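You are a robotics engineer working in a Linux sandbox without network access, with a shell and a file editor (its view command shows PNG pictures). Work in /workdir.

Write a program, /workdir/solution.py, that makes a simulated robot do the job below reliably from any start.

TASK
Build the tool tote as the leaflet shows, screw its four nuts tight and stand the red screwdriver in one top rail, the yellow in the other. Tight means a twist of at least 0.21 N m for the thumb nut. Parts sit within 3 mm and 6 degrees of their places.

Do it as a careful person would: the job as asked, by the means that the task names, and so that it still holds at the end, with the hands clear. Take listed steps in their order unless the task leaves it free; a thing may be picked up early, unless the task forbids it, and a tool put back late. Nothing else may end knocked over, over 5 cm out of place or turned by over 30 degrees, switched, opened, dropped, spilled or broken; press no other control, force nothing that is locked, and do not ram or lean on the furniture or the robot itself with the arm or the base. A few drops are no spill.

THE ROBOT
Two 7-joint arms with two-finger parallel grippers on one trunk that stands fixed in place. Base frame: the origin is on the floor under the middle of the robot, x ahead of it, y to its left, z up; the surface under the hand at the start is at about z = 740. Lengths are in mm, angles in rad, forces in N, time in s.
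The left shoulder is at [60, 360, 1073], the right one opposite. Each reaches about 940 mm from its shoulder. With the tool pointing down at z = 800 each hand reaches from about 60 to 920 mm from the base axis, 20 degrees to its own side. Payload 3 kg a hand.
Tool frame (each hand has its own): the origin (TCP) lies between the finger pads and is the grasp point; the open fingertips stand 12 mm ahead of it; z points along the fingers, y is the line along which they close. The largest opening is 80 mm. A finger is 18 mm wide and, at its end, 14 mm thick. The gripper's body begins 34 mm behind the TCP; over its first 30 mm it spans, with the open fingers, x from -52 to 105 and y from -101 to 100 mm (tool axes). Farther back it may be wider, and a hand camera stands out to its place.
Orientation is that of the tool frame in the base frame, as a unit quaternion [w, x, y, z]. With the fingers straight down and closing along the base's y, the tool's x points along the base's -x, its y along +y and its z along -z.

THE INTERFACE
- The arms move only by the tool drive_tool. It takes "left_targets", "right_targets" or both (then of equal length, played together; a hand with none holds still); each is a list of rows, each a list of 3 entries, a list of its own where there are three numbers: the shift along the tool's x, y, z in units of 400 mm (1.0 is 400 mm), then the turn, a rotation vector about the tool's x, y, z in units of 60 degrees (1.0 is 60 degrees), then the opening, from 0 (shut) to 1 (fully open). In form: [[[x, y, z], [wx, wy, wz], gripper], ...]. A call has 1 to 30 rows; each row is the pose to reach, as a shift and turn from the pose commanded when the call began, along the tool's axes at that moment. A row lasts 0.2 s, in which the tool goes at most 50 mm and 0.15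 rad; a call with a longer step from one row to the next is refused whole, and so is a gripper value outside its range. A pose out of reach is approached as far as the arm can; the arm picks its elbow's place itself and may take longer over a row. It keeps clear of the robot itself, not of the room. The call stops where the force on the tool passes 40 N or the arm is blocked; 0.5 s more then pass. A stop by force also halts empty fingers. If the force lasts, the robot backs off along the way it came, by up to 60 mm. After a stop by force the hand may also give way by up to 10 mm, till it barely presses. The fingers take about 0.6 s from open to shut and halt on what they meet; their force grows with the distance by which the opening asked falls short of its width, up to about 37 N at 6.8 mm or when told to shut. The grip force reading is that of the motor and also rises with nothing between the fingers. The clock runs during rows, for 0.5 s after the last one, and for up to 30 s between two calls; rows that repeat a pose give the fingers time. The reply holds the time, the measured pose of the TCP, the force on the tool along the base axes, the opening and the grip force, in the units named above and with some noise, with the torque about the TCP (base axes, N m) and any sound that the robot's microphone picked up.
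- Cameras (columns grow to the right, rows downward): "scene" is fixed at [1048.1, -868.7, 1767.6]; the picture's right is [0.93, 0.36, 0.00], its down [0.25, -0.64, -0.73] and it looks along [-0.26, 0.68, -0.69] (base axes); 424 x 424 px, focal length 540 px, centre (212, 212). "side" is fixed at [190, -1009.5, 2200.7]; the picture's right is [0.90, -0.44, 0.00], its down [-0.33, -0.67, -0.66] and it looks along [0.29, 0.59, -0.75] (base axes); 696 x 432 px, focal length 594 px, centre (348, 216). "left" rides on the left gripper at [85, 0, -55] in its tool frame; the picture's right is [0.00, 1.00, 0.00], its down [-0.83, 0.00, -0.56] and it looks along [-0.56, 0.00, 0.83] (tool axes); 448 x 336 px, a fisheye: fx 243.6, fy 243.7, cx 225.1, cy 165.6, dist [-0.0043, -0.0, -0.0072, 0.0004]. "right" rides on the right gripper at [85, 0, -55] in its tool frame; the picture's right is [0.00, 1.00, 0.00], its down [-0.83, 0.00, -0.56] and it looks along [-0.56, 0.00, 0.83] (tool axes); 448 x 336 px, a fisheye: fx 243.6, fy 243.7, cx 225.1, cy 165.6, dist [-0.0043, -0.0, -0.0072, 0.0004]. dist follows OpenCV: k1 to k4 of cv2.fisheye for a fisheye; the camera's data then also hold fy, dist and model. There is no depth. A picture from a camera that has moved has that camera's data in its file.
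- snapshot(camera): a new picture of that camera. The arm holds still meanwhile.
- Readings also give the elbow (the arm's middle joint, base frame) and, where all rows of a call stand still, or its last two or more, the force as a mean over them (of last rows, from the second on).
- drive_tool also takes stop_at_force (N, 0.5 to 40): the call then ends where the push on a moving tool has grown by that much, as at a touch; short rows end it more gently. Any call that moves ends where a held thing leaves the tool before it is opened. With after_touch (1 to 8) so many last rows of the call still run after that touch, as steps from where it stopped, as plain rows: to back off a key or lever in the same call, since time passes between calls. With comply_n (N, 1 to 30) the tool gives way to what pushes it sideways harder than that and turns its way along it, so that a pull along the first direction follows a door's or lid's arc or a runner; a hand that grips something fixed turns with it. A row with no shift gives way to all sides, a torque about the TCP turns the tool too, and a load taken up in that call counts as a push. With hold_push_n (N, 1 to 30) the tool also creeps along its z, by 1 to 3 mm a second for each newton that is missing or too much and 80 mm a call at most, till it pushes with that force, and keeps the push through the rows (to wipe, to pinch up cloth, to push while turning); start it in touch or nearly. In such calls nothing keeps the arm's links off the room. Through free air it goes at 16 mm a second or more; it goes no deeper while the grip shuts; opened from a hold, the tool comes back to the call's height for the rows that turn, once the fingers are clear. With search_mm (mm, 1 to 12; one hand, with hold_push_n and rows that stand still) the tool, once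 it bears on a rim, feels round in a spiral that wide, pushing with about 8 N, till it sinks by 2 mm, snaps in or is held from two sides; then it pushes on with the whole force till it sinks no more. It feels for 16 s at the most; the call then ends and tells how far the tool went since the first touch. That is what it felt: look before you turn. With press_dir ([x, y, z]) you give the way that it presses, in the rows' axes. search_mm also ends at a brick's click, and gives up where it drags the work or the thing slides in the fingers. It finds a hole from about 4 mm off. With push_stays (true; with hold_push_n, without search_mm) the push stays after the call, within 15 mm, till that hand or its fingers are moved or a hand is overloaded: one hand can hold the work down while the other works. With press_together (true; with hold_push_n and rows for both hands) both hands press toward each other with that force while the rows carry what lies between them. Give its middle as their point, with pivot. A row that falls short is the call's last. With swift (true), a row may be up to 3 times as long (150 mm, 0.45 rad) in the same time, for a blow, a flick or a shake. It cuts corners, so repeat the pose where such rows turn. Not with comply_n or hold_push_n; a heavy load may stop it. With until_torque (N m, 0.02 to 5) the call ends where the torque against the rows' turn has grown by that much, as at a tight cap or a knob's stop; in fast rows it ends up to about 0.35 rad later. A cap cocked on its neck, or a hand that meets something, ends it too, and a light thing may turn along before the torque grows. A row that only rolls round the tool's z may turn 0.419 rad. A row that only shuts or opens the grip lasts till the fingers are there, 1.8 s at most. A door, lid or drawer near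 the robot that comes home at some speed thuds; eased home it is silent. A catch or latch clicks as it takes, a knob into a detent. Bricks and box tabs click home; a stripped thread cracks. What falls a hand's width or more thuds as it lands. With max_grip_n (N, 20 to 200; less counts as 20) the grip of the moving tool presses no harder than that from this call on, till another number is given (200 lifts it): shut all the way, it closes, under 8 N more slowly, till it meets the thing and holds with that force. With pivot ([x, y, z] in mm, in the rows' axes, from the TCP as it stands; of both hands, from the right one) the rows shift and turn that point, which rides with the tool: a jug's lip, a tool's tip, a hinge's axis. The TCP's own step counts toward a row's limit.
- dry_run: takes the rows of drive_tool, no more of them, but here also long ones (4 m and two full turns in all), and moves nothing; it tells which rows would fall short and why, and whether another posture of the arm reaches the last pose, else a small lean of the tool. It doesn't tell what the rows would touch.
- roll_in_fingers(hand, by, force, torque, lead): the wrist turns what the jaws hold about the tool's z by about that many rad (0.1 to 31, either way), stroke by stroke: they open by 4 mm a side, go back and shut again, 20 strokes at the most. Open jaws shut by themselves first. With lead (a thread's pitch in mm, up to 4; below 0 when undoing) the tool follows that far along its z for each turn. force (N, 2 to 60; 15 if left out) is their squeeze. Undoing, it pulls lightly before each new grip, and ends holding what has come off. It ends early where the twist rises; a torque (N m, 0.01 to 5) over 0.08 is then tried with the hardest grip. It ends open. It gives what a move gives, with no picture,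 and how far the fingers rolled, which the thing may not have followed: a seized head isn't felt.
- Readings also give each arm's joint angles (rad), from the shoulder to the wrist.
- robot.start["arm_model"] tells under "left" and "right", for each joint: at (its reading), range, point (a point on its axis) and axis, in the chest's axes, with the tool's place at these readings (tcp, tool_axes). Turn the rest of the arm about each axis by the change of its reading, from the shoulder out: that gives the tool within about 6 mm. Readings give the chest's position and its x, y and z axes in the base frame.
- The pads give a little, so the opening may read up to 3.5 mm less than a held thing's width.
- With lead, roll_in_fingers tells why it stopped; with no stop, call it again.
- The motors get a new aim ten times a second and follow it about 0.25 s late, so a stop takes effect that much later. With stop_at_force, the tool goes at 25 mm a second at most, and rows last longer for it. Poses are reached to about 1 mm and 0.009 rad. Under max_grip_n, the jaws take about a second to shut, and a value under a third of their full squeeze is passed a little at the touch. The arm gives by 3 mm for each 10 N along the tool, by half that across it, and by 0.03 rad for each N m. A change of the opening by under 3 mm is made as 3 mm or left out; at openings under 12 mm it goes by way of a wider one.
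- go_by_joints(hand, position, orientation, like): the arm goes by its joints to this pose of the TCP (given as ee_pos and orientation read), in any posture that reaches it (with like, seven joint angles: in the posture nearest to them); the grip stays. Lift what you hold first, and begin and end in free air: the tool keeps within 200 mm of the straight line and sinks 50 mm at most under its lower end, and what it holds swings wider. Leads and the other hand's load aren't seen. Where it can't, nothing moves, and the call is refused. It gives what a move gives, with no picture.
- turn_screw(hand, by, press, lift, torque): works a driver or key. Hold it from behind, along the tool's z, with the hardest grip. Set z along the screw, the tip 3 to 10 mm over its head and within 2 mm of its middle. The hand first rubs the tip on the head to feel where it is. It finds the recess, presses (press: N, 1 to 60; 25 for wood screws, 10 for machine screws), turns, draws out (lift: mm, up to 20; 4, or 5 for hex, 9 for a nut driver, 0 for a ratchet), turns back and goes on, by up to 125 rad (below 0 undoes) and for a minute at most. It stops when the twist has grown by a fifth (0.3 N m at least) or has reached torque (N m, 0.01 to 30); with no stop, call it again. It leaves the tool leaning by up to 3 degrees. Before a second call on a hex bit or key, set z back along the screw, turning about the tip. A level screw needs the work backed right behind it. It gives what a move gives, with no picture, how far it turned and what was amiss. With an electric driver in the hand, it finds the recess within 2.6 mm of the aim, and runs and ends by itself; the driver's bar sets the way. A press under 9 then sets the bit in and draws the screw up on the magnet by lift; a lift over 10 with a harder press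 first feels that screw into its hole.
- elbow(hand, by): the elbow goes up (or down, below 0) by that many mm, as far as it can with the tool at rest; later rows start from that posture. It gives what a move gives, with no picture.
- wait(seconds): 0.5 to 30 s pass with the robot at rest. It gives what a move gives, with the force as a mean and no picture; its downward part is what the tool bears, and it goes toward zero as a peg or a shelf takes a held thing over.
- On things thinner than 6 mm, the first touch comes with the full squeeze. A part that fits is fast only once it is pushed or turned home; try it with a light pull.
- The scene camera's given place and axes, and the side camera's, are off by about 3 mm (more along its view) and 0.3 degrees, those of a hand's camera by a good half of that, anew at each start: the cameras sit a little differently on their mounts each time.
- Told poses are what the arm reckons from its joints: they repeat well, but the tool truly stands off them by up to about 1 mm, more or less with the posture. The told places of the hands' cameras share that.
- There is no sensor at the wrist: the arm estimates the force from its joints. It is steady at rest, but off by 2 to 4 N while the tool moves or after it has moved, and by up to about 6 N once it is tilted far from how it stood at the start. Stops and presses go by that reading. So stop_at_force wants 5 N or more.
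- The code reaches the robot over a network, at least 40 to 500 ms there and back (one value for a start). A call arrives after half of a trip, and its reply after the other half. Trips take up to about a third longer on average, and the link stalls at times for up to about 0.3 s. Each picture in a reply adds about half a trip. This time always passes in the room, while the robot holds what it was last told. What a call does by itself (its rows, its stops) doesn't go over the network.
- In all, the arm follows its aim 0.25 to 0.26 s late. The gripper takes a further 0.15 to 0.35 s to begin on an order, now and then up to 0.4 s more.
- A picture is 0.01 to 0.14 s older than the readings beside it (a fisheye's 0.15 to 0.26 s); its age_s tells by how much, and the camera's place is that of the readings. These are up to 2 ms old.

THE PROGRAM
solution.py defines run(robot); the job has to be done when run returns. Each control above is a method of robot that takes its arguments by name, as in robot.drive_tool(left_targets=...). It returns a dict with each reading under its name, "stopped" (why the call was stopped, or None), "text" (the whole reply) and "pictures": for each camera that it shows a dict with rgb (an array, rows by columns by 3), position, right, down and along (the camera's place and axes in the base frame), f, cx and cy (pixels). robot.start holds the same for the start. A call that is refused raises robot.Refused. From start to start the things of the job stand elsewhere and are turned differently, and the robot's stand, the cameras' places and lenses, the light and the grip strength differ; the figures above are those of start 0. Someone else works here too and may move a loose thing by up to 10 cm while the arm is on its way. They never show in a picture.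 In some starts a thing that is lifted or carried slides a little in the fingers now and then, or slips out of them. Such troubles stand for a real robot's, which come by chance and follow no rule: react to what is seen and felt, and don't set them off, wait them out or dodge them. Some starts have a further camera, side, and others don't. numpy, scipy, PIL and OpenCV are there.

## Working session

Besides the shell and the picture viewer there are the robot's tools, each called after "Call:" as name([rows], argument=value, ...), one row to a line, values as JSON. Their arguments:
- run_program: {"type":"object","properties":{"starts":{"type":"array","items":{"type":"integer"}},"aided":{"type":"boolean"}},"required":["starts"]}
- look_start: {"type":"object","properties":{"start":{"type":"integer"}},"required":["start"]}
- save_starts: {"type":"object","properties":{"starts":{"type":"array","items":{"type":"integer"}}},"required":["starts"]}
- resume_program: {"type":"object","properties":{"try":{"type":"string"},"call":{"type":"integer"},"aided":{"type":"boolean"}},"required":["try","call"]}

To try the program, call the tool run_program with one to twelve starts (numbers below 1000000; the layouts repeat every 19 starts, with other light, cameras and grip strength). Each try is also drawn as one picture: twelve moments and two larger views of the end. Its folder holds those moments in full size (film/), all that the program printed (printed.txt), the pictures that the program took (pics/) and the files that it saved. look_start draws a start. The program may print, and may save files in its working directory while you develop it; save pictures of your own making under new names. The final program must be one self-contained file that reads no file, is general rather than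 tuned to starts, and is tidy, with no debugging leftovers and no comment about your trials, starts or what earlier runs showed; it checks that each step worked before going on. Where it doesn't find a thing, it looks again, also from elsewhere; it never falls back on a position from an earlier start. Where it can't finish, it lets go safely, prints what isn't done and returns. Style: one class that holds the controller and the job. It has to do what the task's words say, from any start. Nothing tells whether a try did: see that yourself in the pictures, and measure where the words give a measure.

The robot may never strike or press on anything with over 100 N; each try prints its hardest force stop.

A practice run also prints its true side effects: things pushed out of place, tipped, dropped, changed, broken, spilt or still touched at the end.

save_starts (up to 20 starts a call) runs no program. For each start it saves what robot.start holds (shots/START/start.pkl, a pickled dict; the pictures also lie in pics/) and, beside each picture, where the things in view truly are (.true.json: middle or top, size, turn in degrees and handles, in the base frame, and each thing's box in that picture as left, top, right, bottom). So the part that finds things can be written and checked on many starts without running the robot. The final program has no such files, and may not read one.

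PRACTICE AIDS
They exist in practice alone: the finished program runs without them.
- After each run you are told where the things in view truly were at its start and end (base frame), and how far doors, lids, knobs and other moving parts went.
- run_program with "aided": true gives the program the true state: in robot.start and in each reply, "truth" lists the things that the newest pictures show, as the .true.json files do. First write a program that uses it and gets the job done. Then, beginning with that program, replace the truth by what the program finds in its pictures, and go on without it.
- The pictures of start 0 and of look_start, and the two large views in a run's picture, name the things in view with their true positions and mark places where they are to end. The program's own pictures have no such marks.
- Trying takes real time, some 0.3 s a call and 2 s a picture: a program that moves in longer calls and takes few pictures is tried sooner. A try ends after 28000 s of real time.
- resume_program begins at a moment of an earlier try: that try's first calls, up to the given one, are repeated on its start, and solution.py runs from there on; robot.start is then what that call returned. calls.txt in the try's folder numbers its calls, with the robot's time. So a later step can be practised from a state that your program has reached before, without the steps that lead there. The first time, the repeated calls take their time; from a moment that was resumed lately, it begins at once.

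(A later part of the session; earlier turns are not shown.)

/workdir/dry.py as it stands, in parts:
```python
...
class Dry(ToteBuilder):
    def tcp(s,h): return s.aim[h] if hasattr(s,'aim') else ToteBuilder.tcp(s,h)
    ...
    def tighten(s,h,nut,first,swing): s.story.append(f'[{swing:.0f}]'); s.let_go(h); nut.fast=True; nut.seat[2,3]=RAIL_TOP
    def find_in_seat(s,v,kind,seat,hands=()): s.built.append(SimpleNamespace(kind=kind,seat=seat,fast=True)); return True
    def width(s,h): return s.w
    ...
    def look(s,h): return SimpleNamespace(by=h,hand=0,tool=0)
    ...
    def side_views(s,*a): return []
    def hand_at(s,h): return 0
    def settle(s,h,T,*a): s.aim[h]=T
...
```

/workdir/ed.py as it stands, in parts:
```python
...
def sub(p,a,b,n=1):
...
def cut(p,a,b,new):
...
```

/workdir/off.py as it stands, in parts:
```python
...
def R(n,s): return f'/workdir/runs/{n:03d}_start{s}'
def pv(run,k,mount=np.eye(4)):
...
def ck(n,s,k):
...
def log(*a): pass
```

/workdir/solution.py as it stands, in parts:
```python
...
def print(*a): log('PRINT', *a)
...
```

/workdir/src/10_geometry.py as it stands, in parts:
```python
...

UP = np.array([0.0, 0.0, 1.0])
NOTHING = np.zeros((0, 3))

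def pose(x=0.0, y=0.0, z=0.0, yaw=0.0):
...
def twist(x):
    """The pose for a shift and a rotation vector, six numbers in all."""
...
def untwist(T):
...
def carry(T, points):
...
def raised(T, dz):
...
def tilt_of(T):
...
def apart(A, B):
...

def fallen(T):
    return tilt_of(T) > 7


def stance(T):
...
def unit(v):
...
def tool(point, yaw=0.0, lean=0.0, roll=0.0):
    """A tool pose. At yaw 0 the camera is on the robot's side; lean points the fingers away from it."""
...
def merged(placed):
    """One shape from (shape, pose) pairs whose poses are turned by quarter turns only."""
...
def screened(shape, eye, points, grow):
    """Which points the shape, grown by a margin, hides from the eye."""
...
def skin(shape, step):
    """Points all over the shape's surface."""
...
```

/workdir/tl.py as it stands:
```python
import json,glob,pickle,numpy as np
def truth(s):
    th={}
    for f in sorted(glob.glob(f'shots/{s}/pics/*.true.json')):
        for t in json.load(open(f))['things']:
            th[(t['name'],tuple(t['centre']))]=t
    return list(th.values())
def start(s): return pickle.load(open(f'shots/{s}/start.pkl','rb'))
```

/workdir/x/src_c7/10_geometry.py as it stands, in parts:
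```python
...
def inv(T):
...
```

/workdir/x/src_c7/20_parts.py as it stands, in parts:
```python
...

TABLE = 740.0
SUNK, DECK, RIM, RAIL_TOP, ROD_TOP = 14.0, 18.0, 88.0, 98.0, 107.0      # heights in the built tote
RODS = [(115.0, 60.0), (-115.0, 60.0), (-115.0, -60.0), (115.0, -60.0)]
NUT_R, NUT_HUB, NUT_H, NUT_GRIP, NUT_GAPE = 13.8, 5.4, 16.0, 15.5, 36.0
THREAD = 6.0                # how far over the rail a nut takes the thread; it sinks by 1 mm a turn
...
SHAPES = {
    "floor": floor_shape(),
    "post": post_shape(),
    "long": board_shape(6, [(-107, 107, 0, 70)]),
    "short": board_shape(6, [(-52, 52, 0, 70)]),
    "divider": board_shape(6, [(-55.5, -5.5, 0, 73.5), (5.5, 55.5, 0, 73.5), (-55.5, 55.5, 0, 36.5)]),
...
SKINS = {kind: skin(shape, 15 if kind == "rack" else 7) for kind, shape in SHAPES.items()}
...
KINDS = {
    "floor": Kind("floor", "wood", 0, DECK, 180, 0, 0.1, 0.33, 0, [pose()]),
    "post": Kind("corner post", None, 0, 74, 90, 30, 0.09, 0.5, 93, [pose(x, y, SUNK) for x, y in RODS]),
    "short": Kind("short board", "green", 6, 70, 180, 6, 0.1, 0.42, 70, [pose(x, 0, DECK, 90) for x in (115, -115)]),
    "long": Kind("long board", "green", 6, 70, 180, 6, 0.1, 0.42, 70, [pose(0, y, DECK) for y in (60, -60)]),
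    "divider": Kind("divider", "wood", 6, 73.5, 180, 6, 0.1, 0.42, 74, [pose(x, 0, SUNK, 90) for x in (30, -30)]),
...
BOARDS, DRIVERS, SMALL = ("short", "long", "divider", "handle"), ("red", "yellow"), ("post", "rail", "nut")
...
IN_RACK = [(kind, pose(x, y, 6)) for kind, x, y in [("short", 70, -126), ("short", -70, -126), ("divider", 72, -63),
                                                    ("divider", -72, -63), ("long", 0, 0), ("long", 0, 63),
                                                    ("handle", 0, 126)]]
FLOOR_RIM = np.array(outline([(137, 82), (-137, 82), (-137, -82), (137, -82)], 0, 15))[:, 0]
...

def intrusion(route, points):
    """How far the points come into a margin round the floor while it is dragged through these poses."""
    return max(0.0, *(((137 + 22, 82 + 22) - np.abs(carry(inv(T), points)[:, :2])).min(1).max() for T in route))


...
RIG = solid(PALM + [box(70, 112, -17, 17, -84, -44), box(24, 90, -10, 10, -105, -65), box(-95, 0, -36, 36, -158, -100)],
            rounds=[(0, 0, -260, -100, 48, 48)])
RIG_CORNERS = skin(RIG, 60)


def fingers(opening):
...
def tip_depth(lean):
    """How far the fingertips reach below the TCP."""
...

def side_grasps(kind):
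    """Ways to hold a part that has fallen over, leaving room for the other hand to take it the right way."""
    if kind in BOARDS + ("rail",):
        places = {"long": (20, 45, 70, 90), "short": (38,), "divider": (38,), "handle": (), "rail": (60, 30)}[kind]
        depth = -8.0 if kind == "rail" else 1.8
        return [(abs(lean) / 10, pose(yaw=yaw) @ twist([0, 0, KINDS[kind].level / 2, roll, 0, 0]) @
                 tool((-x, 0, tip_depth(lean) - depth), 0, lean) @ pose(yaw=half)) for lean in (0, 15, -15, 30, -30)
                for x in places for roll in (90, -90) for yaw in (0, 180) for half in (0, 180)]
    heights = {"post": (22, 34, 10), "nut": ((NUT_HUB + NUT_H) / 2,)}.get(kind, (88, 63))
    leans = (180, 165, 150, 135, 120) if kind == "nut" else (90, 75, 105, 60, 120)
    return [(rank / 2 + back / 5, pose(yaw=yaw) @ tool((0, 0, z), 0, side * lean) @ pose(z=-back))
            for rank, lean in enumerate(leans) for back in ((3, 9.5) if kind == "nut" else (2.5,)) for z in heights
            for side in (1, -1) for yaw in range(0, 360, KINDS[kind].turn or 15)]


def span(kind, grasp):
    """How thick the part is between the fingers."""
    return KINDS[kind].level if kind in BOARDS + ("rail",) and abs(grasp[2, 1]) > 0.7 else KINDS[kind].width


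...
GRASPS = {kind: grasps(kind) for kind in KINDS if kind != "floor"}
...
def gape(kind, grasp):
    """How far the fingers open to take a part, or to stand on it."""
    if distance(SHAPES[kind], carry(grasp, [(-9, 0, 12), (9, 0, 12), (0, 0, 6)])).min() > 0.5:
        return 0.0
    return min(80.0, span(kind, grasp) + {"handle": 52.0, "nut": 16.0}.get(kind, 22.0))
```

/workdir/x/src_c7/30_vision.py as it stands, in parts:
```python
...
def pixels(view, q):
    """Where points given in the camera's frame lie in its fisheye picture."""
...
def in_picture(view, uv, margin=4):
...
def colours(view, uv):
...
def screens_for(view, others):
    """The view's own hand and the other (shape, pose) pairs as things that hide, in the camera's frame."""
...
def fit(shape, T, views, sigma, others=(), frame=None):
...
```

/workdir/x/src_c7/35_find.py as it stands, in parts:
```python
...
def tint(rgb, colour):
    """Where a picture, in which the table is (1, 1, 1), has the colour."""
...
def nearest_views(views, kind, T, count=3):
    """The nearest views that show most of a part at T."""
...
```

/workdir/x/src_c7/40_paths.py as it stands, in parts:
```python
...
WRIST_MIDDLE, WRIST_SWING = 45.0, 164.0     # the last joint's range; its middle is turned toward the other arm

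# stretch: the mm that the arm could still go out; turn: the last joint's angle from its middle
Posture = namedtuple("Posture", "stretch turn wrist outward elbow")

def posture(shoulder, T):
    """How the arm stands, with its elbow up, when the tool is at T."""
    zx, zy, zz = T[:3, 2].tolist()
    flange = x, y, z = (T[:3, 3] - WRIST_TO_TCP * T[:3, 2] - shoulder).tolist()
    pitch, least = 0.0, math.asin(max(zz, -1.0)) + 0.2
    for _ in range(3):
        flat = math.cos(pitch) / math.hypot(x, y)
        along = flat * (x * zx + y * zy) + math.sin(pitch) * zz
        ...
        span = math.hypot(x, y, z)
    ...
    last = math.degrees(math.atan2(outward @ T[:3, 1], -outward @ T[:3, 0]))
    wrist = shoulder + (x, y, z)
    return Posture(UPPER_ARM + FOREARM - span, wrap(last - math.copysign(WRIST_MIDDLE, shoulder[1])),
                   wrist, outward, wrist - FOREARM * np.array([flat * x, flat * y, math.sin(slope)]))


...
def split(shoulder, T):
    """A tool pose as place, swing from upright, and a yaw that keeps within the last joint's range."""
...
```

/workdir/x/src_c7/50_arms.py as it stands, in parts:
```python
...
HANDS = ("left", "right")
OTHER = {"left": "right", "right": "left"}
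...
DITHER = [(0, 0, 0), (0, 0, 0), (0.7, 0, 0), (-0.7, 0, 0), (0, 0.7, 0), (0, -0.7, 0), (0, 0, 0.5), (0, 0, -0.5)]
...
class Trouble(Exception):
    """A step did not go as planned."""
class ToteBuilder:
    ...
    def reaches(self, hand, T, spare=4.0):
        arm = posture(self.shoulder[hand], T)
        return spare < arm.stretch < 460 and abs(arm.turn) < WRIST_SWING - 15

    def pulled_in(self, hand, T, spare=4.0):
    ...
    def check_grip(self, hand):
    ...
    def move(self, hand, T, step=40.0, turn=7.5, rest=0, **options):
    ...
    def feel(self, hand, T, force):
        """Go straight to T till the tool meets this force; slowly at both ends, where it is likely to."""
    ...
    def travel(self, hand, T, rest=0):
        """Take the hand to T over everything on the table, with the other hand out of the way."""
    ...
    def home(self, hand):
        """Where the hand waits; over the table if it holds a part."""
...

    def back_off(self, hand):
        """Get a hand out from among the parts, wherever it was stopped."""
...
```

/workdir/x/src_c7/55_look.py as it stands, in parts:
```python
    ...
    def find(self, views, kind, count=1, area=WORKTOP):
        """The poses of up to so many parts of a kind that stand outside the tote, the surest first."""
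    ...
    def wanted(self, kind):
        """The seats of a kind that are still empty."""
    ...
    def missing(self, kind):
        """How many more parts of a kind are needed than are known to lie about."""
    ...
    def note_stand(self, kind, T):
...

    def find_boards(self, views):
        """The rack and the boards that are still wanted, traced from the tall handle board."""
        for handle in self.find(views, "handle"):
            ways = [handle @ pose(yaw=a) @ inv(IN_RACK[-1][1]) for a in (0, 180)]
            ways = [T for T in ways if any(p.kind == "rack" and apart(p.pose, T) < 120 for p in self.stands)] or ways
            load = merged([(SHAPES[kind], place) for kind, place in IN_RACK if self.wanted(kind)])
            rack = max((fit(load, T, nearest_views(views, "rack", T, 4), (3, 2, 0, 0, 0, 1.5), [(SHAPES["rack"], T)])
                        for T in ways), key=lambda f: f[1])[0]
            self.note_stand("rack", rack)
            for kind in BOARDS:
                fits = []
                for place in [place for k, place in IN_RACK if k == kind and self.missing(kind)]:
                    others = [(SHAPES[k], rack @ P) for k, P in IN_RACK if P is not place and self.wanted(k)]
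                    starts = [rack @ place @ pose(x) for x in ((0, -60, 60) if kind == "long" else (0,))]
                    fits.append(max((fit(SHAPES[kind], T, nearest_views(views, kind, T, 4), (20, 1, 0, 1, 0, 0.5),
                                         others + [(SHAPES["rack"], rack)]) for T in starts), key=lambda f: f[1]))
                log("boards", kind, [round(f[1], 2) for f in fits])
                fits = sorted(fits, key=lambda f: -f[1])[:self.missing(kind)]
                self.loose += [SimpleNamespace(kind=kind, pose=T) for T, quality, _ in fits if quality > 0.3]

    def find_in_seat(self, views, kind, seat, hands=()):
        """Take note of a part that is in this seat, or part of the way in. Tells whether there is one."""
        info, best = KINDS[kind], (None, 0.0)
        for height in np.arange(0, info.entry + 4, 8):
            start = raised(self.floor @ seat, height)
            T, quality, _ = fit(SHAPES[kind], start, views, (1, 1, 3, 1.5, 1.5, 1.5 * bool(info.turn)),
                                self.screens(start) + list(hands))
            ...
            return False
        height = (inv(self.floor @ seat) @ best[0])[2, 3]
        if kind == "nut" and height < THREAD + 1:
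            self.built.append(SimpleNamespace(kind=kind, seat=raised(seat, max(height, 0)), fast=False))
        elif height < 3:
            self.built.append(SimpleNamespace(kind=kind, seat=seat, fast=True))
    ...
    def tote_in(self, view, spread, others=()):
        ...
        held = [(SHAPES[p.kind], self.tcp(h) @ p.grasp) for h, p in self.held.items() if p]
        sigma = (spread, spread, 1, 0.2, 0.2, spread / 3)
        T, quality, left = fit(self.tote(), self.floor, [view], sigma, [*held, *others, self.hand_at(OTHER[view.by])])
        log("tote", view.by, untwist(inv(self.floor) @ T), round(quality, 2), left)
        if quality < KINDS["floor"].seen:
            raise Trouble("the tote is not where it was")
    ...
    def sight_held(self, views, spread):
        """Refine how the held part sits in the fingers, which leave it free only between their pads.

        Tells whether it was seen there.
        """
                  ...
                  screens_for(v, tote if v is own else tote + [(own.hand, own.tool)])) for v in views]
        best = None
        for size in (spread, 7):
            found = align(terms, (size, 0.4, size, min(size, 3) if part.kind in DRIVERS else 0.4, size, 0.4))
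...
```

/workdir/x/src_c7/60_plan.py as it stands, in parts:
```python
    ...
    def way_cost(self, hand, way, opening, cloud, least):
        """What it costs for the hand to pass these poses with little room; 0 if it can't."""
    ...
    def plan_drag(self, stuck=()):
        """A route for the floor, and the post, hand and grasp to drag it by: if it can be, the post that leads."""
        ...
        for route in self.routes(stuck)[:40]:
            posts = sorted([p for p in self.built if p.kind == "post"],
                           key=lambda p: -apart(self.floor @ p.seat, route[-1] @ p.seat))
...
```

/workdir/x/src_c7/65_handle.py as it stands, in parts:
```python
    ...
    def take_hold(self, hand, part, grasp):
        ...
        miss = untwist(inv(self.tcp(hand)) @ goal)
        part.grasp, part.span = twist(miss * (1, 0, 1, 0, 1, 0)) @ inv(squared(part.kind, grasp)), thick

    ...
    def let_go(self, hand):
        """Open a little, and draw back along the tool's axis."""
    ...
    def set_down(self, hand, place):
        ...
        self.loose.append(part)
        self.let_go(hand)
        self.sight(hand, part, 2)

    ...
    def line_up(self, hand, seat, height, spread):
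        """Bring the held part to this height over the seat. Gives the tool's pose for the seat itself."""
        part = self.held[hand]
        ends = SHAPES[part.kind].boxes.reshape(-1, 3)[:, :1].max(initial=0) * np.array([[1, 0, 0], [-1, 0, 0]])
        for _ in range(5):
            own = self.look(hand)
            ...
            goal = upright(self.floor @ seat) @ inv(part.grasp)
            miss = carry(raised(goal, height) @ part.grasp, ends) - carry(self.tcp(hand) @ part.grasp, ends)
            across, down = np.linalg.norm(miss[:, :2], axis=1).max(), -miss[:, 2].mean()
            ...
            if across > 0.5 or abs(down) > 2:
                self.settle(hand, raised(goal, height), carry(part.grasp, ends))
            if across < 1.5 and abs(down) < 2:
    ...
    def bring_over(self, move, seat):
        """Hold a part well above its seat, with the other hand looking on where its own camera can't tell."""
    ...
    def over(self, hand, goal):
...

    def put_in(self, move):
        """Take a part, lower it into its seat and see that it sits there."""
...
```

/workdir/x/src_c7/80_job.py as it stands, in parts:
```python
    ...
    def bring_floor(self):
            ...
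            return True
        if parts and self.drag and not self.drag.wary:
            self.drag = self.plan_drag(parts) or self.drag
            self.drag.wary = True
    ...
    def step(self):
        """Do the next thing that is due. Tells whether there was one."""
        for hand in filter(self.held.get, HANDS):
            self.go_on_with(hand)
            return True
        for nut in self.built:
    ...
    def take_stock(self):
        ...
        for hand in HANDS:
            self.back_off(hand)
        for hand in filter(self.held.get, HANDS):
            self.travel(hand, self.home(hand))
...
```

View /workdir/v/a.png

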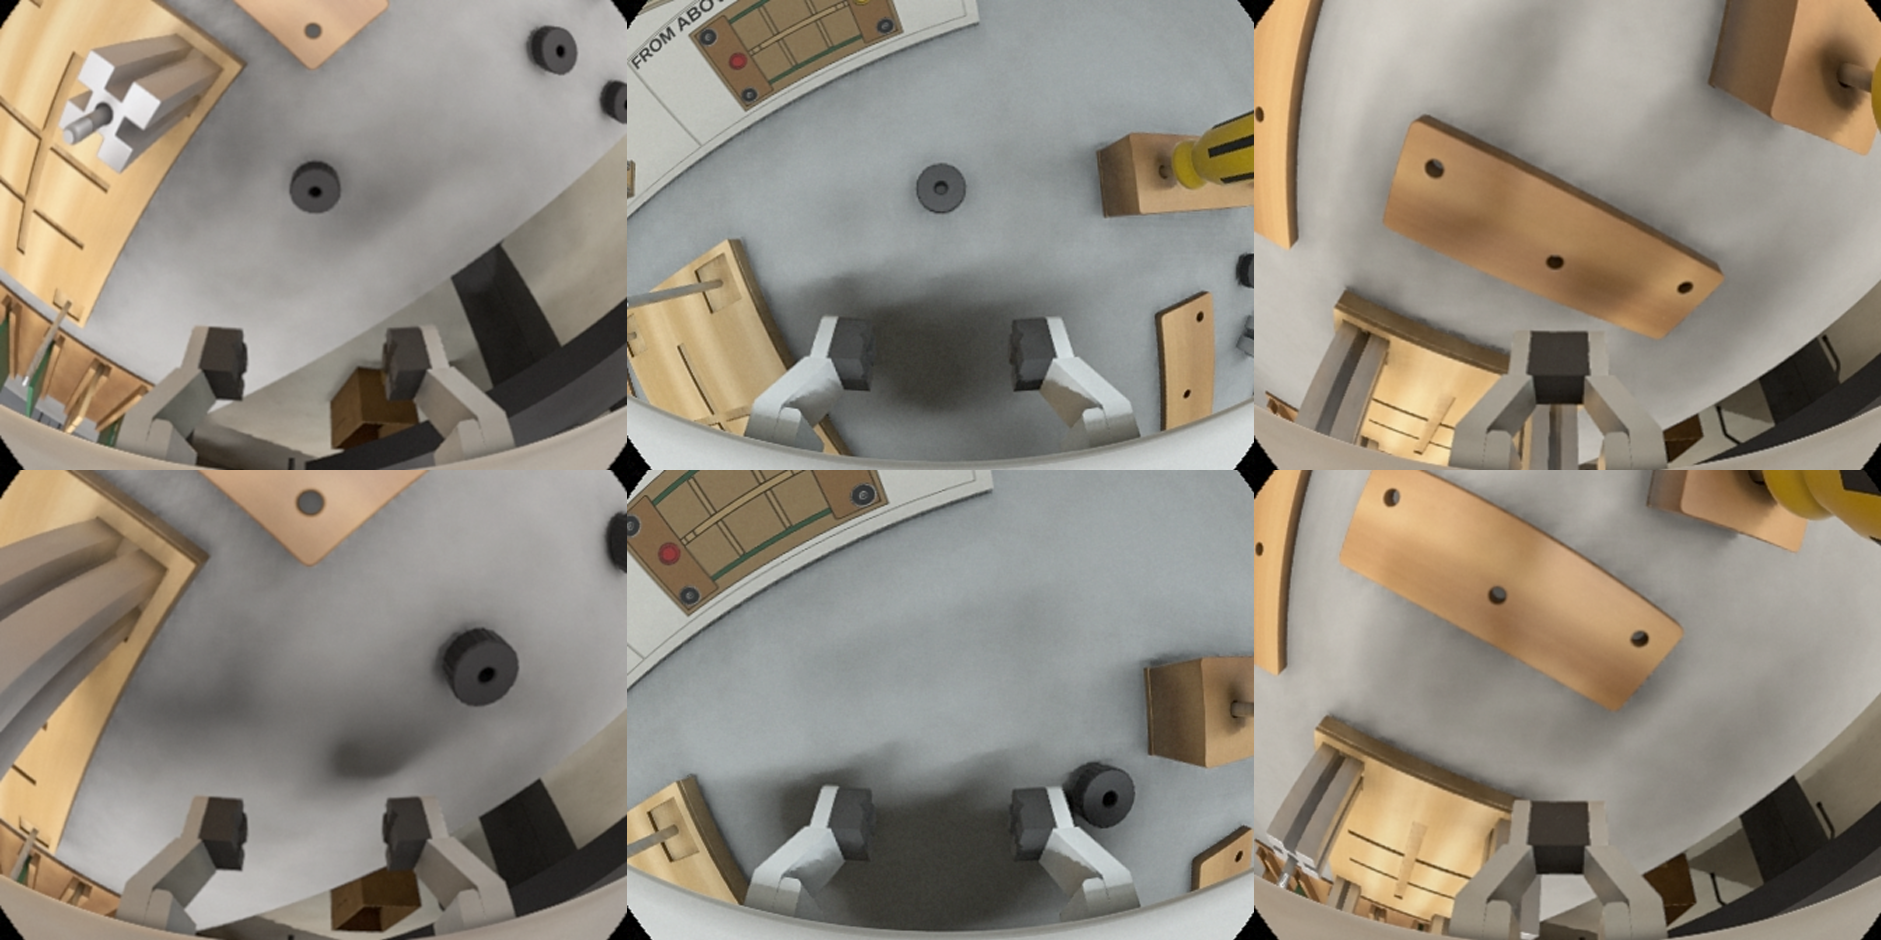

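```bash
cd /workdir && cat > t.py <<'E'
from off import *
import re
def surveys(n,s):
    L=open(R(n,s)+'/log.txt').read()
    for m in re.finditer(r'find handle',L):
        pre=L[:m.start()]; i=max(pre.rfind('TROUBLE'),0)
        pics=[int(x) for x in re.findall(r'pic (\d+) ',pre[i:])][:16]
        k=re.search(r'== ck(\d+)',L[m.start():])
        if k and len(pics)==16: yield pics,int(k.group(1))
for n,s in [(21,47),(21,52),(21,41),(21,24),(21,57),(21,39),(21,43),(20,48),(20,41),(21,54)]:
    for pics,k in list(surveys(n,s))[-2:]:
        try: b=ck(n,s,k)
        except Exception: continue
        views=[pv(R(n,s),p) for p in pics]
        for v in views: v.pose=v.told@b.mount[v.cam]
        rack=[p for p in b.stands if p.kind=='rack'][0].pose
        names={'short':'short','long':'long','divider':'divider','handle':'handle'}
        tr=[t for v in views for t in (v.truth or [])]
        out=[]
        for kind,place in IN_RACK:
            T=rack@place
            there=any(np.hypot(*(np.array(t['centre'][:2])-T[:2,3]))<(70 if kind=='long' else 20) and abs((inv(T)@np.r_[t['centre'],1])[1])<8 and t['centre'][2]>770 and 'rack' not in t['name'] for t in tr)
            others=[(SHAPES[kk],rack@P) for kk,P in IN_RACK if P is not place and b.wanted(kk)]+[(SHAPES['rack'],rack)]
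            vs=nearest_views(views,kind,T,4)
            F,q,_=max((fit(SHAPES[kind],T@pose(x),vs,(20,1,0,1,0,.5),others) for x in ((0,-60,60) if kind=='long' else (0,))),key=lambda f:f[1])
            e=SHAPES[kind].edges; up=SHAPES[kind]._replace(edges=e[e[:,0,2]!=e[:,1,2]])
            q2=fit(up,F,vs,(.3,.3,0,.3,0,.1),others)[1]
            out.append(f"{kind[0].upper() if there else kind[0]} {q:.2f}/{q2:.2f}")
        print(n,s,k,' '.join(out))
E
python t.py
```

```text
21 47 17 s 0.45/0.43 s 0.50/0.33 D 0.72/0.70 D 0.84/0.78 l 0.39/0.45 l 0.62/0.26 H 0.67/0.63
21 47 18 s 0.50/0.50 s 0.47/0.32 D 0.73/0.58 D 0.78/0.73 l 0.40/0.45 l 0.67/0.57 H 0.70/0.64
21 52 0 S 0.82/0.83 S 0.82/0.80 D 0.62/0.52 D 0.73/0.69 L 0.88/0.68 L 0.78/0.47 H 0.53/0.58
21 52 15 s 0.44/0.33 s 0.57/0.34 D 0.67/0.59 D 0.70/0.67 l 0.82/0.60 L 0.70/0.42 H 0.51/0.62
21 41 0 S 0.73/0.58 S 0.72/0.67 D 0.75/0.61 D 0.69/0.62 L 0.81/0.64 L 0.79/0.50 H 0.59/0.58
21 24 4 S 0.81/0.63 S 0.76/0.62 D 0.75/0.69 D 0.72/0.61 L 0.81/0.58 L 0.87/0.76 H 0.64/0.62
21 24 18 s 0.64/0.65 s 0.55/0.46 d 0.32/0.29 d 0.27/0.28 l 0.40/0.21 l 0.59/0.28 H 0.61/0.66
21 57 0 S 0.86/0.86 S 0.81/0.92 D 0.76/0.64 D 0.83/0.73 L 0.87/0.58 L 0.84/0.84 H 0.67/0.63
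21 57 5 S 0.86/0.84 S 0.74/0.80 D 0.84/0.77 D 0.83/0.74 L 0.87/0.56 L 0.85/0.73 H 0.71/0.64
21 39 0 S 0.82/0.63 S 0.75/0.68 D 0.74/0.66 D 0.68/0.71 L 0.66/0.50 L 0.88/0.61 H 0.67/0.64
21 39 8 S 0.84/0.62 S 0.80/0.67 D 0.78/0.68 D 0.78/0.72 L 0.69/0.43 L 0.82/0.43 H 0.62/0.60
21 43 0 S 0.77/0.57 S 0.72/0.62 D 0.63/0.51 D 0.74/0.65 L 0.66/0.37 L 0.75/0.64 H 0.62/0.62
20 48 2 S 0.80/0.62 S 0.85/0.85 D 0.70/0.69 D 0.82/0.76 L 0.75/0.88 L 0.86/0.84 H 0.78/0.75
20 48 5 S 0.81/0.67 S 0.83/0.85 D 0.66/0.72 D 0.80/0.79 L 0.72/0.86 L 0.80/0.82 H 0.80/0.76
20 41 6 S 0.74/0.60 S 0.66/0.69 D 0.72/0.58 D 0.72/0.66 L 0.82/0.58 L 0.66/0.53 H 0.62/0.56
20 41 7 S 0.74/0.63 S 0.64/0.69 D 0.73/0.57 D 0.65/0.58 L 0.83/0.56 L 0.85/0.59 H 0.62/0.58
21 54 0 S 0.80/0.70 S 0.75/0.67 D 0.88/0.81 D 0.84/0.82 L 0.69/0.49 L 0.80/0.68 H 0.71/0.68
21 54 1 S 0.78/0.64 S 0.73/0.66 D 0.87/0.77 D 0.81/0.71 L 0.69/0.46 L 0.85/0.81 H 0.76/0.70
```

```bash
cd /workdir && cat >> src/35_find.py <<'E'
def colour_share(views, kind, T, others):
    """How much of a part at T shows in the part's colour, where the other (shape, pose) pairs don't hide it."""
    middle = SKINS[kind].mean(0)
    points, matches = carry(T, middle + 0.85 * (SKINS[kind][::3] - middle)), []
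    for view in views:
        q = carry(inv(view.pose), points)
        free = in_picture(view, pixels(view, q))
        for shape, place, grow in screens_for(view, others):
            free &= ~screened(shape, inv(place)[:3, 3], carry(inv(place), q), grow + 2)
        matches += tint(colours(view, pixels(view, q))[free] / view.white, KINDS[kind].colour).tolist()
    return sum(matches) / (len(matches) + 1)


E
python - <<'E'
s=open('/workdir/t.py').read()
s=s.replace("q2=fit(up,F,vs,(.3,.3,0,.3,0,.1),others)[1]","q2=colour_share(vs,kind,F,others)")
open('/workdir/t.py','w').write(s)
E
python t.py; tail -c 300 src/35_find.py | cat -A | tail -5; grep -n -B3 "^def colour_share" src/35_find.py
```

```text
21 47 17 s 0.45/0.00 s 0.50/0.00 D 0.72/1.00 D 0.84/1.00 l 0.39/0.00 l 0.62/0.00 H 0.67/0.96
21 47 18 s 0.50/0.00 s 0.47/0.00 D 0.73/1.00 D 0.78/1.00 l 0.40/0.00 l 0.67/0.00 H 0.70/0.96
21 52 0 S 0.82/0.54 S 0.82/0.61 D 0.62/1.00 D 0.73/0.97 L 0.88/0.41 L 0.78/0.51 H 0.53/0.95
21 52 15 s 0.44/0.00 s 0.57/0.00 D 0.67/1.00 D 0.70/0.97 l 0.82/0.92 L 0.70/0.44 H 0.51/0.95
21 41 0 S 0.73/0.58 S 0.72/0.62 D 0.75/1.00 D 0.69/1.00 L 0.81/0.54 L 0.79/0.50 H 0.59/0.96
21 24 4 S 0.81/0.59 S 0.76/0.60 D 0.75/1.00 D 0.72/1.00 L 0.81/0.55 L 0.87/0.50 H 0.64/0.95
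21 24 18 s 0.64/0.00 s 0.55/0.00 d 0.32/0.98 d 0.27/0.87 l 0.40/0.00 l 0.59/0.00 H 0.61/0.95
21 57 0 S 0.86/0.39 S 0.81/0.52 D 0.76/1.00 D 0.83/1.00 L 0.87/0.81 L 0.84/0.59 H 0.67/0.96
21 57 5 S 0.86/0.47 S 0.74/0.57 D 0.84/1.00 D 0.83/1.00 L 0.87/0.80 L 0.85/0.58 H 0.71/0.96
21 39 0 S 0.82/0.65 S 0.75/0.71 D 0.74/1.00 D 0.68/1.00 L 0.66/0.49 L 0.88/0.56 H 0.67/0.96
21 39 8 S 0.84/0.64 S 0.80/0.69 D 0.78/1.00 D 0.78/1.00 L 0.69/0.52 L 0.82/0.55 H 0.62/0.96
21 43 0 S 0.77/0.60 S 0.72/0.60 D 0.63/1.00 D 0.74/1.00 L 0.66/0.67 L 0.75/0.54 H 0.62/0.96
20 48 2 S 0.80/0.36 S 0.85/0.48 D 0.70/0.99 D 0.82/1.00 L 0.75/0.73 L 0.86/0.86 H 0.78/0.95
20 48 5 S 0.81/0.36 S 0.83/0.49 D 0.66/0.99 D 0.80/1.00 L 0.72/0.75 L 0.80/0.88 H 0.80/0.95
20 41 6 S 0.74/0.57 S 0.66/0.62 D 0.72/1.00 D 0.72/1.00 L 0.82/0.53 L 0.66/0.51 H 0.62/0.96
20 41 7 S 0.74/0.56 S 0.64/0.62 D 0.73/1.00 D 0.65/1.00 L 0.83/0.52 L 0.85/0.50 H 0.62/0.96
21 54 0 S 0.80/0.77 S 0.75/0.83 D 0.88/1.00 D 0.84/1.00 L 0.69/0.52 L 0.80/0.62 H 0.71/0.96
21 54 1 S 0.78/0.75 S 0.73/0.75 D 0.87/1.00 D 0.81/1.00 L 0.69/0.51 L 0.85/0.63 H 0.76/0.97
            free &= ~screened(shape, inv(place)[:3, 3], carry(inv(place), q), grow + 2)$
        matches += tint(colours(view, pixels(view, q))[free] / view.white, KINDS[kind].colour).tolist()$
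    return sum(matches) / (len(matches) + 1)$
$
$
102-    return sorted([v for v in views if shown(v) > 0.5], key=lambda v: np.linalg.norm(v.pose[:3, 3] - T[:3, 3]))[:count]
103-
104-
105:def colour_share(views, kind, T, others):
```

```bash
cd /workdir && python - <<'E'
from ed import *
# askew parts in the tote
sub('10','''def fallen(T):
    return tilt_of(T) > 7
''','''def fallen(T):
    """Whether a part lies on its side, or hangs askew on something."""
    return tilt_of(T) > (7 if T[2, 3] < TABLE + 12 else 2.5)
''')
sub('10','UP = np.array([0.0, 0.0, 1.0])\n','TABLE = 740.0\nUP = np.array([0.0, 0.0, 1.0])\n')
sub('20','TABLE = 740.0\n','')
# ends, strain
sub('20','''def intrusion(route, points):''','''def ends(kind):
    """The two ends of a part's underside."""
    return SHAPES[kind].boxes[:, :, 0].max(initial=0) * np.array([[1, 0, 0], [-1, 0, 0]])


def strain(route, seat):
    """The lever at which the table's friction twists a post by which the floor is dragged through these poses."""
    rims = np.array([carry(T, FLOOR_RIM) for T in route])
    arms = rims - np.array([(T @ seat)[:3, 3] for T in route])[:, None]
    return np.abs(np.cross(arms[1:], unit(np.diff(rims, axis=0)))[..., 2].mean(1)).mean()


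def intrusion(route, points):''')
# handle side grasp
cut('20','''        places = {"long": (20''','''    heights = {"post": (22''','''        places = {"long": (20, 45, 70, 90), "handle": (30, 0), "rail": (60, 30)}.get(kind, (38,))
        depth = -8.0 if kind == "rail" else KINDS[kind].width / 2 - 1.2
        middle = KINDS[kind].level - flat_span(kind) / 2
        return [(abs(lean) / 10, pose(yaw=yaw) @ twist([0, 0, middle, roll, 0, 0]) @
                 tool((-x, 0, tip_depth(lean) - depth), 0, lean) @ pose(yaw=half)) for lean in (0, 15, -15, 30, -30)
                for x in places for roll in (90, -90) for yaw in (0, 180) for half in (0, 180)]
''')
sub('20','''def side_grasps(kind):''','''def flat_span(kind):
    """What the fingers span of a board that lies flat: its height, or the bar over the handle board's window."""
    return 19.0 if kind == "handle" else KINDS[kind].level


def side_grasps(kind):''')
sub('20','return KINDS[kind].level if kind in BOARDS + ("rail",) and abs','return flat_span(kind) if kind in BOARDS + ("rail",) and abs')
sub('20','''    return min(80.0, span(kind, grasp) + {"handle": 52.0, "nut": 16.0}.get(kind, 22.0))''',
'''    thick = span(kind, grasp)
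    return min(80.0, thick + (52.0 if kind == "handle" and thick < 10 else 16.0 if kind == "nut" else 22.0))''')
# bend
sub('40','''# stretch: the mm that the arm could still go out; turn: the last joint's angle from its middle
Posture = namedtuple("Posture", "stretch turn wrist outward elbow")''','''# stretch: the mm that the arm could still go out; turn: the last joint's angle from its middle;
# bend: how far the tool is bent down from the forearm
Posture = namedtuple("Posture", "stretch turn bend wrist outward elbow")''')
sub('40','''    wrist = shoulder + (x, y, z)
''','''    bend = math.degrees(slope - 0.21 - math.atan2(min(zz, -1e-9), (x * zx + y * zy) / math.hypot(x, y)))
    wrist = shoulder + (x, y, z)
''')
sub('40','''shoulder[1])),
                   wrist, outward,''','''shoulder[1])),
                   bend, wrist, outward,''')
sub('50','abs(arm.turn) < WRIST_SWING - 15\n','abs(arm.turn) < WRIST_SWING - 15 and arm.bend > -12\n')
sub('50','''    def back_off(self, hand):''','''    def go_home(self, hand):
        """Take the hand to where it waits; by the joints if the arm has wound itself up."""
        try:
            self.travel(hand, self.home(hand))
        except Trouble:
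            if self.aim[hand][2, 3] < 880:
                raise
            *xyz, w = Rotation.from_matrix(self.home(hand)[:3, :3]).as_quat().tolist()
            self.now = self.robot.go_by_joints(hand=hand, position=self.home(hand)[:3, 3].tolist(), orientation=[w, *xyz],
                                               like=list(self.robot.start[hand + "_joint angles"]))
            self.aim[hand] = self.tcp(hand)
            self.check_grip(hand)

    def back_off(self, hand):''')
sub('80','''        for hand in filter(self.held.get, HANDS):
            self.travel(hand, self.home(hand))
        self.drag,''','''        for hand in sorted(HANDS, key=lambda h: h == self.busy) if self.busy else ():
            self.go_home(hand)
        self.drag,''')
sub('80','''                self.back_off(hand)
                self.travel(hand, self.home(hand))''','''                self.back_off(hand)
                self.go_home(hand)''')
# boards in the rack
cut('55','    def find_boards(','    def find_in_seat(','''    def find_boards(self, views):
        """The rack and the boards that are still wanted, traced from the tall handle board."""
        known = [p.pose for p in self.stands if p.kind == "rack"]
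        ways = [T @ pose(yaw=a) @ inv(IN_RACK[-1][1]) for T in self.find(views, "handle") for a in (0, 180)]
        ways = known + [T for T in ways if all(apart(P, T) < 120 for P in known)]
        if not ways:
            return
        load = merged([(SHAPES[kind], place) for kind, place in IN_RACK if self.wanted(kind)])
        rack, quality, _ = max((fit(load, T, nearest_views(views, "rack", T, 4), (3, 2, 0, 0, 0, 1.5), [(SHAPES["rack"], T)])
                                for T in ways), key=lambda f: f[1])
        rack = known[0] if known and quality < 0.4 else rack
        self.note_stand("rack", rack)
        for kind in BOARDS:
            fits = []
            for place in [place for k, place in IN_RACK if k == kind and self.missing(kind)]:
                others = [(SHAPES[k], rack @ P) for k, P in IN_RACK if P is not place and self.wanted(k)]
                others.append((SHAPES["rack"], rack))
                starts = [rack @ place @ pose(x) for x in ((0, -60, 60) if kind == "long" else (0,))]
                T, quality, _ = max((fit(SHAPES[kind], T, nearest_views(views, kind, T, 4), (20, 1, 0, 1, 0, 0.5), others)
                                     for T in starts), key=lambda f: f[1])
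                log("board", kind, round(quality, 2), round(colour_share(nearest_views(views, kind, T, 4), kind, T, others), 2))
                if quality > KINDS[kind].seen and colour_share(nearest_views(views, kind, T, 4), kind, T, others) > 0.12:
                    fits.append((quality, SimpleNamespace(kind=kind, pose=T)))
            self.loose += [part for _, part in sorted(fits, key=lambda f: -f[0])[:self.missing(kind)]]

''')
sub('55','''        height = (inv(self.floor @ seat) @ best[0])[2, 3]
        if kind == "nut" and height < THREAD + 1:
            self.built.append(SimpleNamespace(kind=kind, seat=raised(seat, max(height, 0)), fast=False))
        elif height < 3:''','''        heights = carry(inv(self.floor @ seat) @ best[0], ends(kind))[:, 2]
        if kind == "nut" and heights.mean() < THREAD + 1:
            self.built.append(SimpleNamespace(kind=kind, seat=raised(seat, max(heights.mean(), 0)), fast=False))
        elif heights.mean() < 3 and heights.max() < 5:''')
# tote: wider second look
cut('55','''        sigma = (spread, spread, 1, 0.2''','''        if quality < KINDS["floor"].seen:''','''        screens, fits = [*held, *others, self.hand_at(OTHER[view.by])], []
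        for size in (spread, 3 * spread + 2):
            fits.append(fit(self.tote(), self.floor, [view], (size, size, 1, 0.2, 0.2, size / 3), screens))
            log("tote", view.by, untwist(inv(self.floor) @ fits[-1][0]), round(fits[-1][1], 2), fits[-1][2])
            if fits[-1][1] > 0.5:
                break
        T, quality, _ = fits[-1] if fits[-1][1] > fits[0][1] + 0.1 else fits[0]
''')
# side views: only between the pads
cut('55','''        Tells whether it was seen there.''','''        best = None
        for size in (spread, 7):''','''        The other hand's picture can't judge its depth well, so it has a say in that alone. Tells whether the part was seen.
        """
        own, part = views[0], self.held[views[0].by]
        tote = [(self.tote(), self.floor)]
        terms = [(v, SHAPES[part.kind],
                  lambda x, A=inv(v.pose) @ own.tool, say=1 if v is own else BETWEEN_PADS: A @ twist(x * say) @ part.grasp,
                  screens_for(v, tote if v is own else tote + [(own.hand, own.tool)])) for v in views]
''')
sub('55','''        """Refine how the held part sits in the fingers, which leave it free only between their pads.

        The other hand's picture can't judge its depth well, so it has a say in that alone. Tells whether the part was seen.''',
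'''        """Refine how the held part sits in the fingers. Tells whether it was seen there.

        It can only slide between the pads; the other hand's picture, which judges depth badly, has a say in that alone.''')
sub('20','RIG_CORNERS = skin(RIG, 60)\n','RIG_CORNERS = skin(RIG, 60)\nBETWEEN_PADS = np.array([1, 0, 1, 0, 1, 0])                 # the shifts and the turn that the pads leave to a held part\n')
sub('65','miss * (1, 0, 1, 0, 1, 0)','miss * BETWEEN_PADS')
sub('65','''        ends = SHAPES[part.kind].boxes.reshape(-1, 3)[:, :1].max(initial=0) * np.array([[1, 0, 0], [-1, 0, 0]])
''','')
sub('65','''            miss = carry(raised(goal, height) @ part.grasp, ends) - carry(self.tcp(hand) @ part.grasp, ends)''',
'''            points = carry(part.grasp, ends(part.kind))
            miss = carry(raised(goal, height), points) - carry(self.tcp(hand), points)''')
sub('65','self.settle(hand, raised(goal, height), carry(part.grasp, ends))','self.settle(hand, raised(goal, height), points)')
cut('65','    def put_in(self, move):','''        self.let_go(hand)
        own, placed''','''    def lower(self, hand, goal):
        """Lower the held part toward its seat. Gives how far over it the part stays."""
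        part = self.held[hand]
        entry = KINDS[part.kind].entry
        if part.kind in ("long", "rail") and self.over(hand, goal) > entry:
            if self.feel(hand, raised(goal, entry - 9), 7) and self.over(hand, goal) > entry - 5:
                return entry
            self.sight_held([self.look(hand)] + self.side_views(hand, 2), 3)
            slope = np.ptp(carry(self.tcp(hand) @ part.grasp, ends(part.kind))[:, 2])
            log("slope", round(slope, 1))
            if slope > 5:                                   # its far end has caught, which the arm can't feel
                return entry
        self.feel(hand, raised(goal, -4), 7)
        if 2.3 < self.over(hand, goal) < 12:
            log("height0", part.kind, round(self.over(hand, goal), 1))
            self.feel(hand, raised(goal, -4), 7)
        return self.over(hand, goal)

    def put_in(self, move):
        """Take a part, lower it into its seat and see that it sits there."""
        hand, part, info = move.hand, move.part, KINDS[move.part.kind]
        self.bring_over(move, move.seat)
        height = info.entry
        for attempt, (dx, dy, yaw) in enumerate(DITHER):
            goal = self.line_up(hand, move.seat @ pose(dx, dy, 0, yaw), height + 5, 1 if attempt else 3)
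            height = self.lower(hand, goal)
            log("height", part.kind, attempt, round(height, 1))
            if height < (12 if part.kind == "rail" else 2.3):       # a rail that is on its rods drops the rest
                break
            self.move(hand, raised(self.aim[hand], height + 5 - self.over(hand, goal)), step=5, rest=2)
        else:
            raise Trouble(f"a {info.name} does not go into its place")
''')
# drag
cut('60','''            posts = sorted([p for p in self.built if p.kind == "post"],''',None,'''            ways = [(cost + strain([self.floor] + route, post.seat) / 15, post, grasp) for post in self.built
                    if post.kind == "post" for cost, grasp in GRASPS["post"] if cost < 7]
            for (_, post, grasp), hand in itertools.product(sorted(ways, key=lambda way: way[0]), HANDS[::-1]):
                way = [self.floor @ post.seat @ grasp @ pose(z=-110)] + [T @ post.seat @ grasp for T in [self.floor] + route]
                yaws = [split(self.shoulder[hand], T)[6] for T in way]
                if np.abs(np.diff(yaws)).max() < 90 and self.way_cost(hand, way, 52, cloud, 10):
                    return SimpleNamespace(route=route, post=post, hand=hand, grasp=grasp, wary=bool(stuck))
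        return None

''')
sub('80','''        if parts and self.drag and not self.drag.wary:
''','''        shut = [] if self.drag or self.drags > 3 else [test for test in map(self.shut_out, parts) if test(self.floor)]
        freeing = shut and self.plan_drag(parts)
        if freeing and not all(test(freeing.route[-1]) for test in shut):
            self.drag = freeing
        elif parts and self.drag and not self.drag.wary:
''')
E
tail -c 200 src/60_plan.py | cat -A | tail -3; head -3 src/65_handle.py; cat x/full.txt x/quick.txt > x/tmp.txt; ./mk.sh x/tmp.txt; python chk.py; cat dry.sh; cat dry.py
```

```text
                    return SimpleNamespace(route=route, post=post, hand=hand, grasp=grasp, wary=bool(stuck))$
        return None$
$
    # ------------------------------------------------------------ handling

    def come_to(self, hand, part, grasp):
2239 solution.py
unused {'grasps', 'run', 'side_grasps'}
no attr set() unused methods {'build', '__init__'}
export OMP_NUM_THREADS=1 OPENBLAS_NUM_THREADS=1
cd /workdir; python dry.py 0 1 2 3 4 5 6 7 8 9 > x/o1 2>&1 & 
python dry.py 10 11 12 13 14 15 16 17 18 > x/o2 2>&1; wait; cat x/o1 x/o2
# kinematic dry run of the planning on the offline worlds
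from off import *
import off, traceback
off.log=lambda *a:None
class Dry(ToteBuilder):
    def tcp(s,h): return s.aim[h] if hasattr(s,'aim') else ToteBuilder.tcp(s,h)
    def drive(s,h,path,**o):
        for T in path:
            st,tu,*_=posture(s.shoulder[h],T)
            if st<0 or abs(tu)>161: s.notes.add(f'REACH {h} {st:.0f} {tu:.0f} {s.story[-1:]} {traceback.extract_stack()[-3].name} {traceback.extract_stack()[-4].name}')
        s.busy=h; s.rows+=len(path); s.calls+=1; s.aim[h]=path[-1]; return False
    def raise_elbow(s,h): pass
    def over(s,h,g): return 0
    def tighten(s,h,nut,first,swing): s.story.append(f'[{swing:.0f}]'); s.let_go(h); nut.fast=True; nut.seat[2,3]=RAIL_TOP
    def find_in_seat(s,v,kind,seat,hands=()): s.built.append(SimpleNamespace(kind=kind,seat=seat,fast=True)); return True
    def width(s,h): return s.w
    def take_hold(s,h,p,g): s.w=span(p.kind,g); ToteBuilder.take_hold(s,h,p,g)
    def look(s,h): return SimpleNamespace(by=h,hand=0,tool=0)
    def sight(s,*a): return True
    sight_held=sight
    def tote_in(s,*a): return s.floor
    def side_views(s,*a): return []
    def hand_at(s,h): return 0
    def settle(s,h,T,*a): s.aim[h]=T
    def hand_over(s,h,pl): s.story.append('HANDOVER'); ToteBuilder.hand_over(s,h,pl)
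    def lookout(s,h):
        T=ToteBuilder.lookout(s,h); s.story.append('NOLOOK' if T is None else '<%.0f>'%np.degrees(np.arcsin(abs(T[:2,1]@s.aim[OTHER[h]][:2,1])))); return T
    def pick(s,m):
        lean=np.degrees(np.arccos(-m.grasp[2,2])); s.story.append(f"{m.part.kind[:2]}{m.hand[0].upper()}{'>' if getattr(m,'place',pose())[2,3]<741 else ''}"+(f'/{lean:.0f}' if lean>1 else '')+(f'${m.cost:.0f}' if getattr(m,'cost',0)>4 else ''))
        ToteBuilder.pick(s,m)
    def slide(s,p,g):
        a=p.pose.copy(); m=s.slide0(p,g); s.story.append(f"slide-{p.kind[:2]}{s.busy[0].upper() if m else 0}{apart(a,p.pose):.0f}"); return m
    def slide0(s,p,g):
        try: return ToteBuilder.slide(s,p,g)
        except Trouble:
            T=levelled(p.kind,p.pose); p.pose=raised(T,TABLE-carry(T,SKINS[p.kind])[:,2].min()); return True
    def unused(s,p,*a):
        m=ToteBuilder.plan_slide(s,p,*a); s.story.append(f"slide-{p.kind[:2]}"+(f"{m.hand[0].upper()}{apart(m.place,p.pose):.0f}/{np.degrees(np.arccos(-m.grasp[2,2])):.0f}" if m else 'X')); return m
    def pull_block(s,m,k): s.story.append(f'PULL{m.shift[:2,3]@s.block_load()[0].pose[:2,0]:.0f}'); return ToteBuilder.pull_block(s,m,k)
    def look_at_tote(s,h):
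        ToteBuilder.look_at_tote(s,h); s.story.append(f'DRAG({s.floor[0,3]:.0f},{s.floor[1,3]:.0f},{yaw_of(s.floor):.0f}|{s.site_cost(s.floor):.0f})'); s.mid=s.things()
off.fit=lambda sh,T,*a,**k:(T,1,0)
def dry(n,w=None):
    b=Dry(Fake(start(n%19))); b.floor,b.loose,b.stands=w or pickle.load(open(f'x/w{n}.pkl','rb')); b.right_edge=min(b.right_edge,b.cloud()[:,1].min()); b.notes=set(); b.rows=b.calls=0; b.story=[]; b.mid=first=b.things(); t=time.time()
    try:
        for i in range(50):
            if not b.step() or time.time()-t>70: break
    except Trouble as e: b.story.append('TROUBLE '+str(e)); b.mid=b.things()
    except Exception: b.story.append(traceback.format_exc()[-600:])
    import re; st=re.sub(r'shL <\d+> shL <\d+> loL <\d+> loL <\d+> diL <\d+> diL <\d+> haL <\d+>','..',' '.join(b.story))
    print(n,st,*list(b.notes)[:2],f'[{b.rows*.2+b.calls:.0f}s cpu {time.time()-t:.0f}]',flush=True)
    return plot(b.mid,str(n),extra=[i for i in first if i[0] in('floor','post','nut','rail')])
if __name__=='__main__':
    for n in map(int,sys.argv[1:]): cv2.imwrite(f'v/d{n}.png',dry(n))
```

```bash
cd /workdir && time bash dry.sh | sed -e 's/ \[[0-9]*\]//g' -e 's/ <[0-9]*>//g' | cut -c1-330
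```

```text
0 poR poL poR/5 poL/10 slide-raR25 raR>/5$5 slide-ra00 PULL-40 slide-raR79 raR> PULL-40 nuR>/30$11 PULL80 DRAG(650,10,110|4) .. raR raR/5$5 nuR nuR nuR nuR>/10$5 nuR reR yeR [948s cpu 39]
1 poR poR poL raR>/15$7 nuR> DRAG(612,-30,90|0) poL/35$9 nuR>/30$12 .. raR raR nuR nuR nuR nuR>/5$4 nuR reR/30$8 yeR/40$9 [827s cpu 34]
2 poR poL raR>$4 poR> DRAG(630,-30,90|0) poR poR .. raR raR/10$8 nuR nuR nuR>/25$8 nuR nuR>/15$4 nuR reR/5 yeR/10 [818s cpu 24]
3 poR poR slide-raR25 raR> DRAG(630,-30,-90|0) poR poR/25$7 .. raR raR nuR nuR nuR nuR reR/10 yeR/10 [747s cpu 15]
4 poR poR raR> raR>$5 PULL-40 nuR>/35$14 PULL40 DRAG(650,-50,-100|0) poR poR .. raR raR$6 nuR nuR nuR nuR reR yeR/10 [823s cpu 41]
5 poR poL nuR> nuR> slide-raR25 raR>/5$6 slide-raR25 raR>$4 DRAG(630,10,100|0) poR poR .. raR raR nuR nuR nuR>/10$5 nuR nuR>/10$4 nuR reR/10 yeR/20$5 [919s cpu 43]
6 poL poR poR raR> raR> nuR> nuR> DRAG(612,-10,90|0) poR .. raR raR nuR nuR nuR nuR reR/5 yeR/30$7 [843s cpu 30]
7 poR poR raR> DRAG(612,-90,-90|0) poR poR/15$5 .. raR raR nuR nuR nuR>/10 nuR nuR>/10 nuR reR yeR [770s cpu 17]
8 poR poR poR/5 poR>/30$10 nuR> nuR> DRAG(630,10,100|0) poR/15$7 shL shL loL loL diL diL haL/5 raR raR/5 nuR nuR nuR nuR reR/35$9 yeR/40$9 [777s cpu 20]
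9 poL poR raR> nuR> PULL-100 nuR>/35$13 PULL100 DRAG(612,10,90|1) poR poR .. raR raR$6 nuR nuR nuR nuL>/20$7 nuR reR yeR [895s cpu 34]
10 poR poR/10 raR> raR> nuR> DRAG(612,-10,90|0) poR poR shL shL loL loL diL diL haL/6$7 raR raR nuR nuR nuR nuL>/20$7 nuR reR yeR/10 [836s cpu 33]
11 poR poR raR>/5$7 nuR>/20$8 DRAG(630,-30,90|0) poR poR .. raR raR nuR nuR nuR nuR reR yeR/15 [750s cpu 17]
12 poR poR/5 raR> DRAG(650,10,110|0) poR poR/15$5 .. raR raR nuR nuR nuR nuR>/15$6 nuR reR/20$5 yeR/20$5 [775s cpu 23]
13 poR poR DRAG(612,10,90|0) poR poR/20$6 .. raR raR nuR nuR nuR nuR reR/25$7 yeR/20$5 [705s cpu 17]
14 poL poR poR raR> DRAG(630,-30,90|0) poR PULL-70 nuR>/35$12 PULL70 .. raR raR nuR nuR nuR nuR>/10$5 nuR reR yeR [861s cpu 19]
15 poR poR poR DRAG(612,10,-90|0) poR/15$6 shL shL loL loL diL diL haL/5 raR raR nuR nuR nuR nuR reR/25$6 yeR/30$8 [686s cpu 12]
16 poR poR raR> nuR>/40$14 DRAG(630,-10,90|0) poR poR .. raR raR$4 nuR nuR nuR nuR reR/25$7 yeR/30$7 [790s cpu 19]
17 poR poR raR> nuR> DRAG(650,-50,-100|0) poR poR/10$4 .. raR raR nuR nuR nuR nuR reR/10 yeR/10 [751s cpu 22]
18 poR poR raR> poR> nuR> nuR> poR> DRAG(612,10,90|0) poR poR shL shL loL loL diL diL haL/2 raR raR nuR nuR nuR nuR>/20$7 nuR reR yeR [859s cpu 19]
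real	4m59.313s
user	7m54.019s
sys	0m0.962s
```

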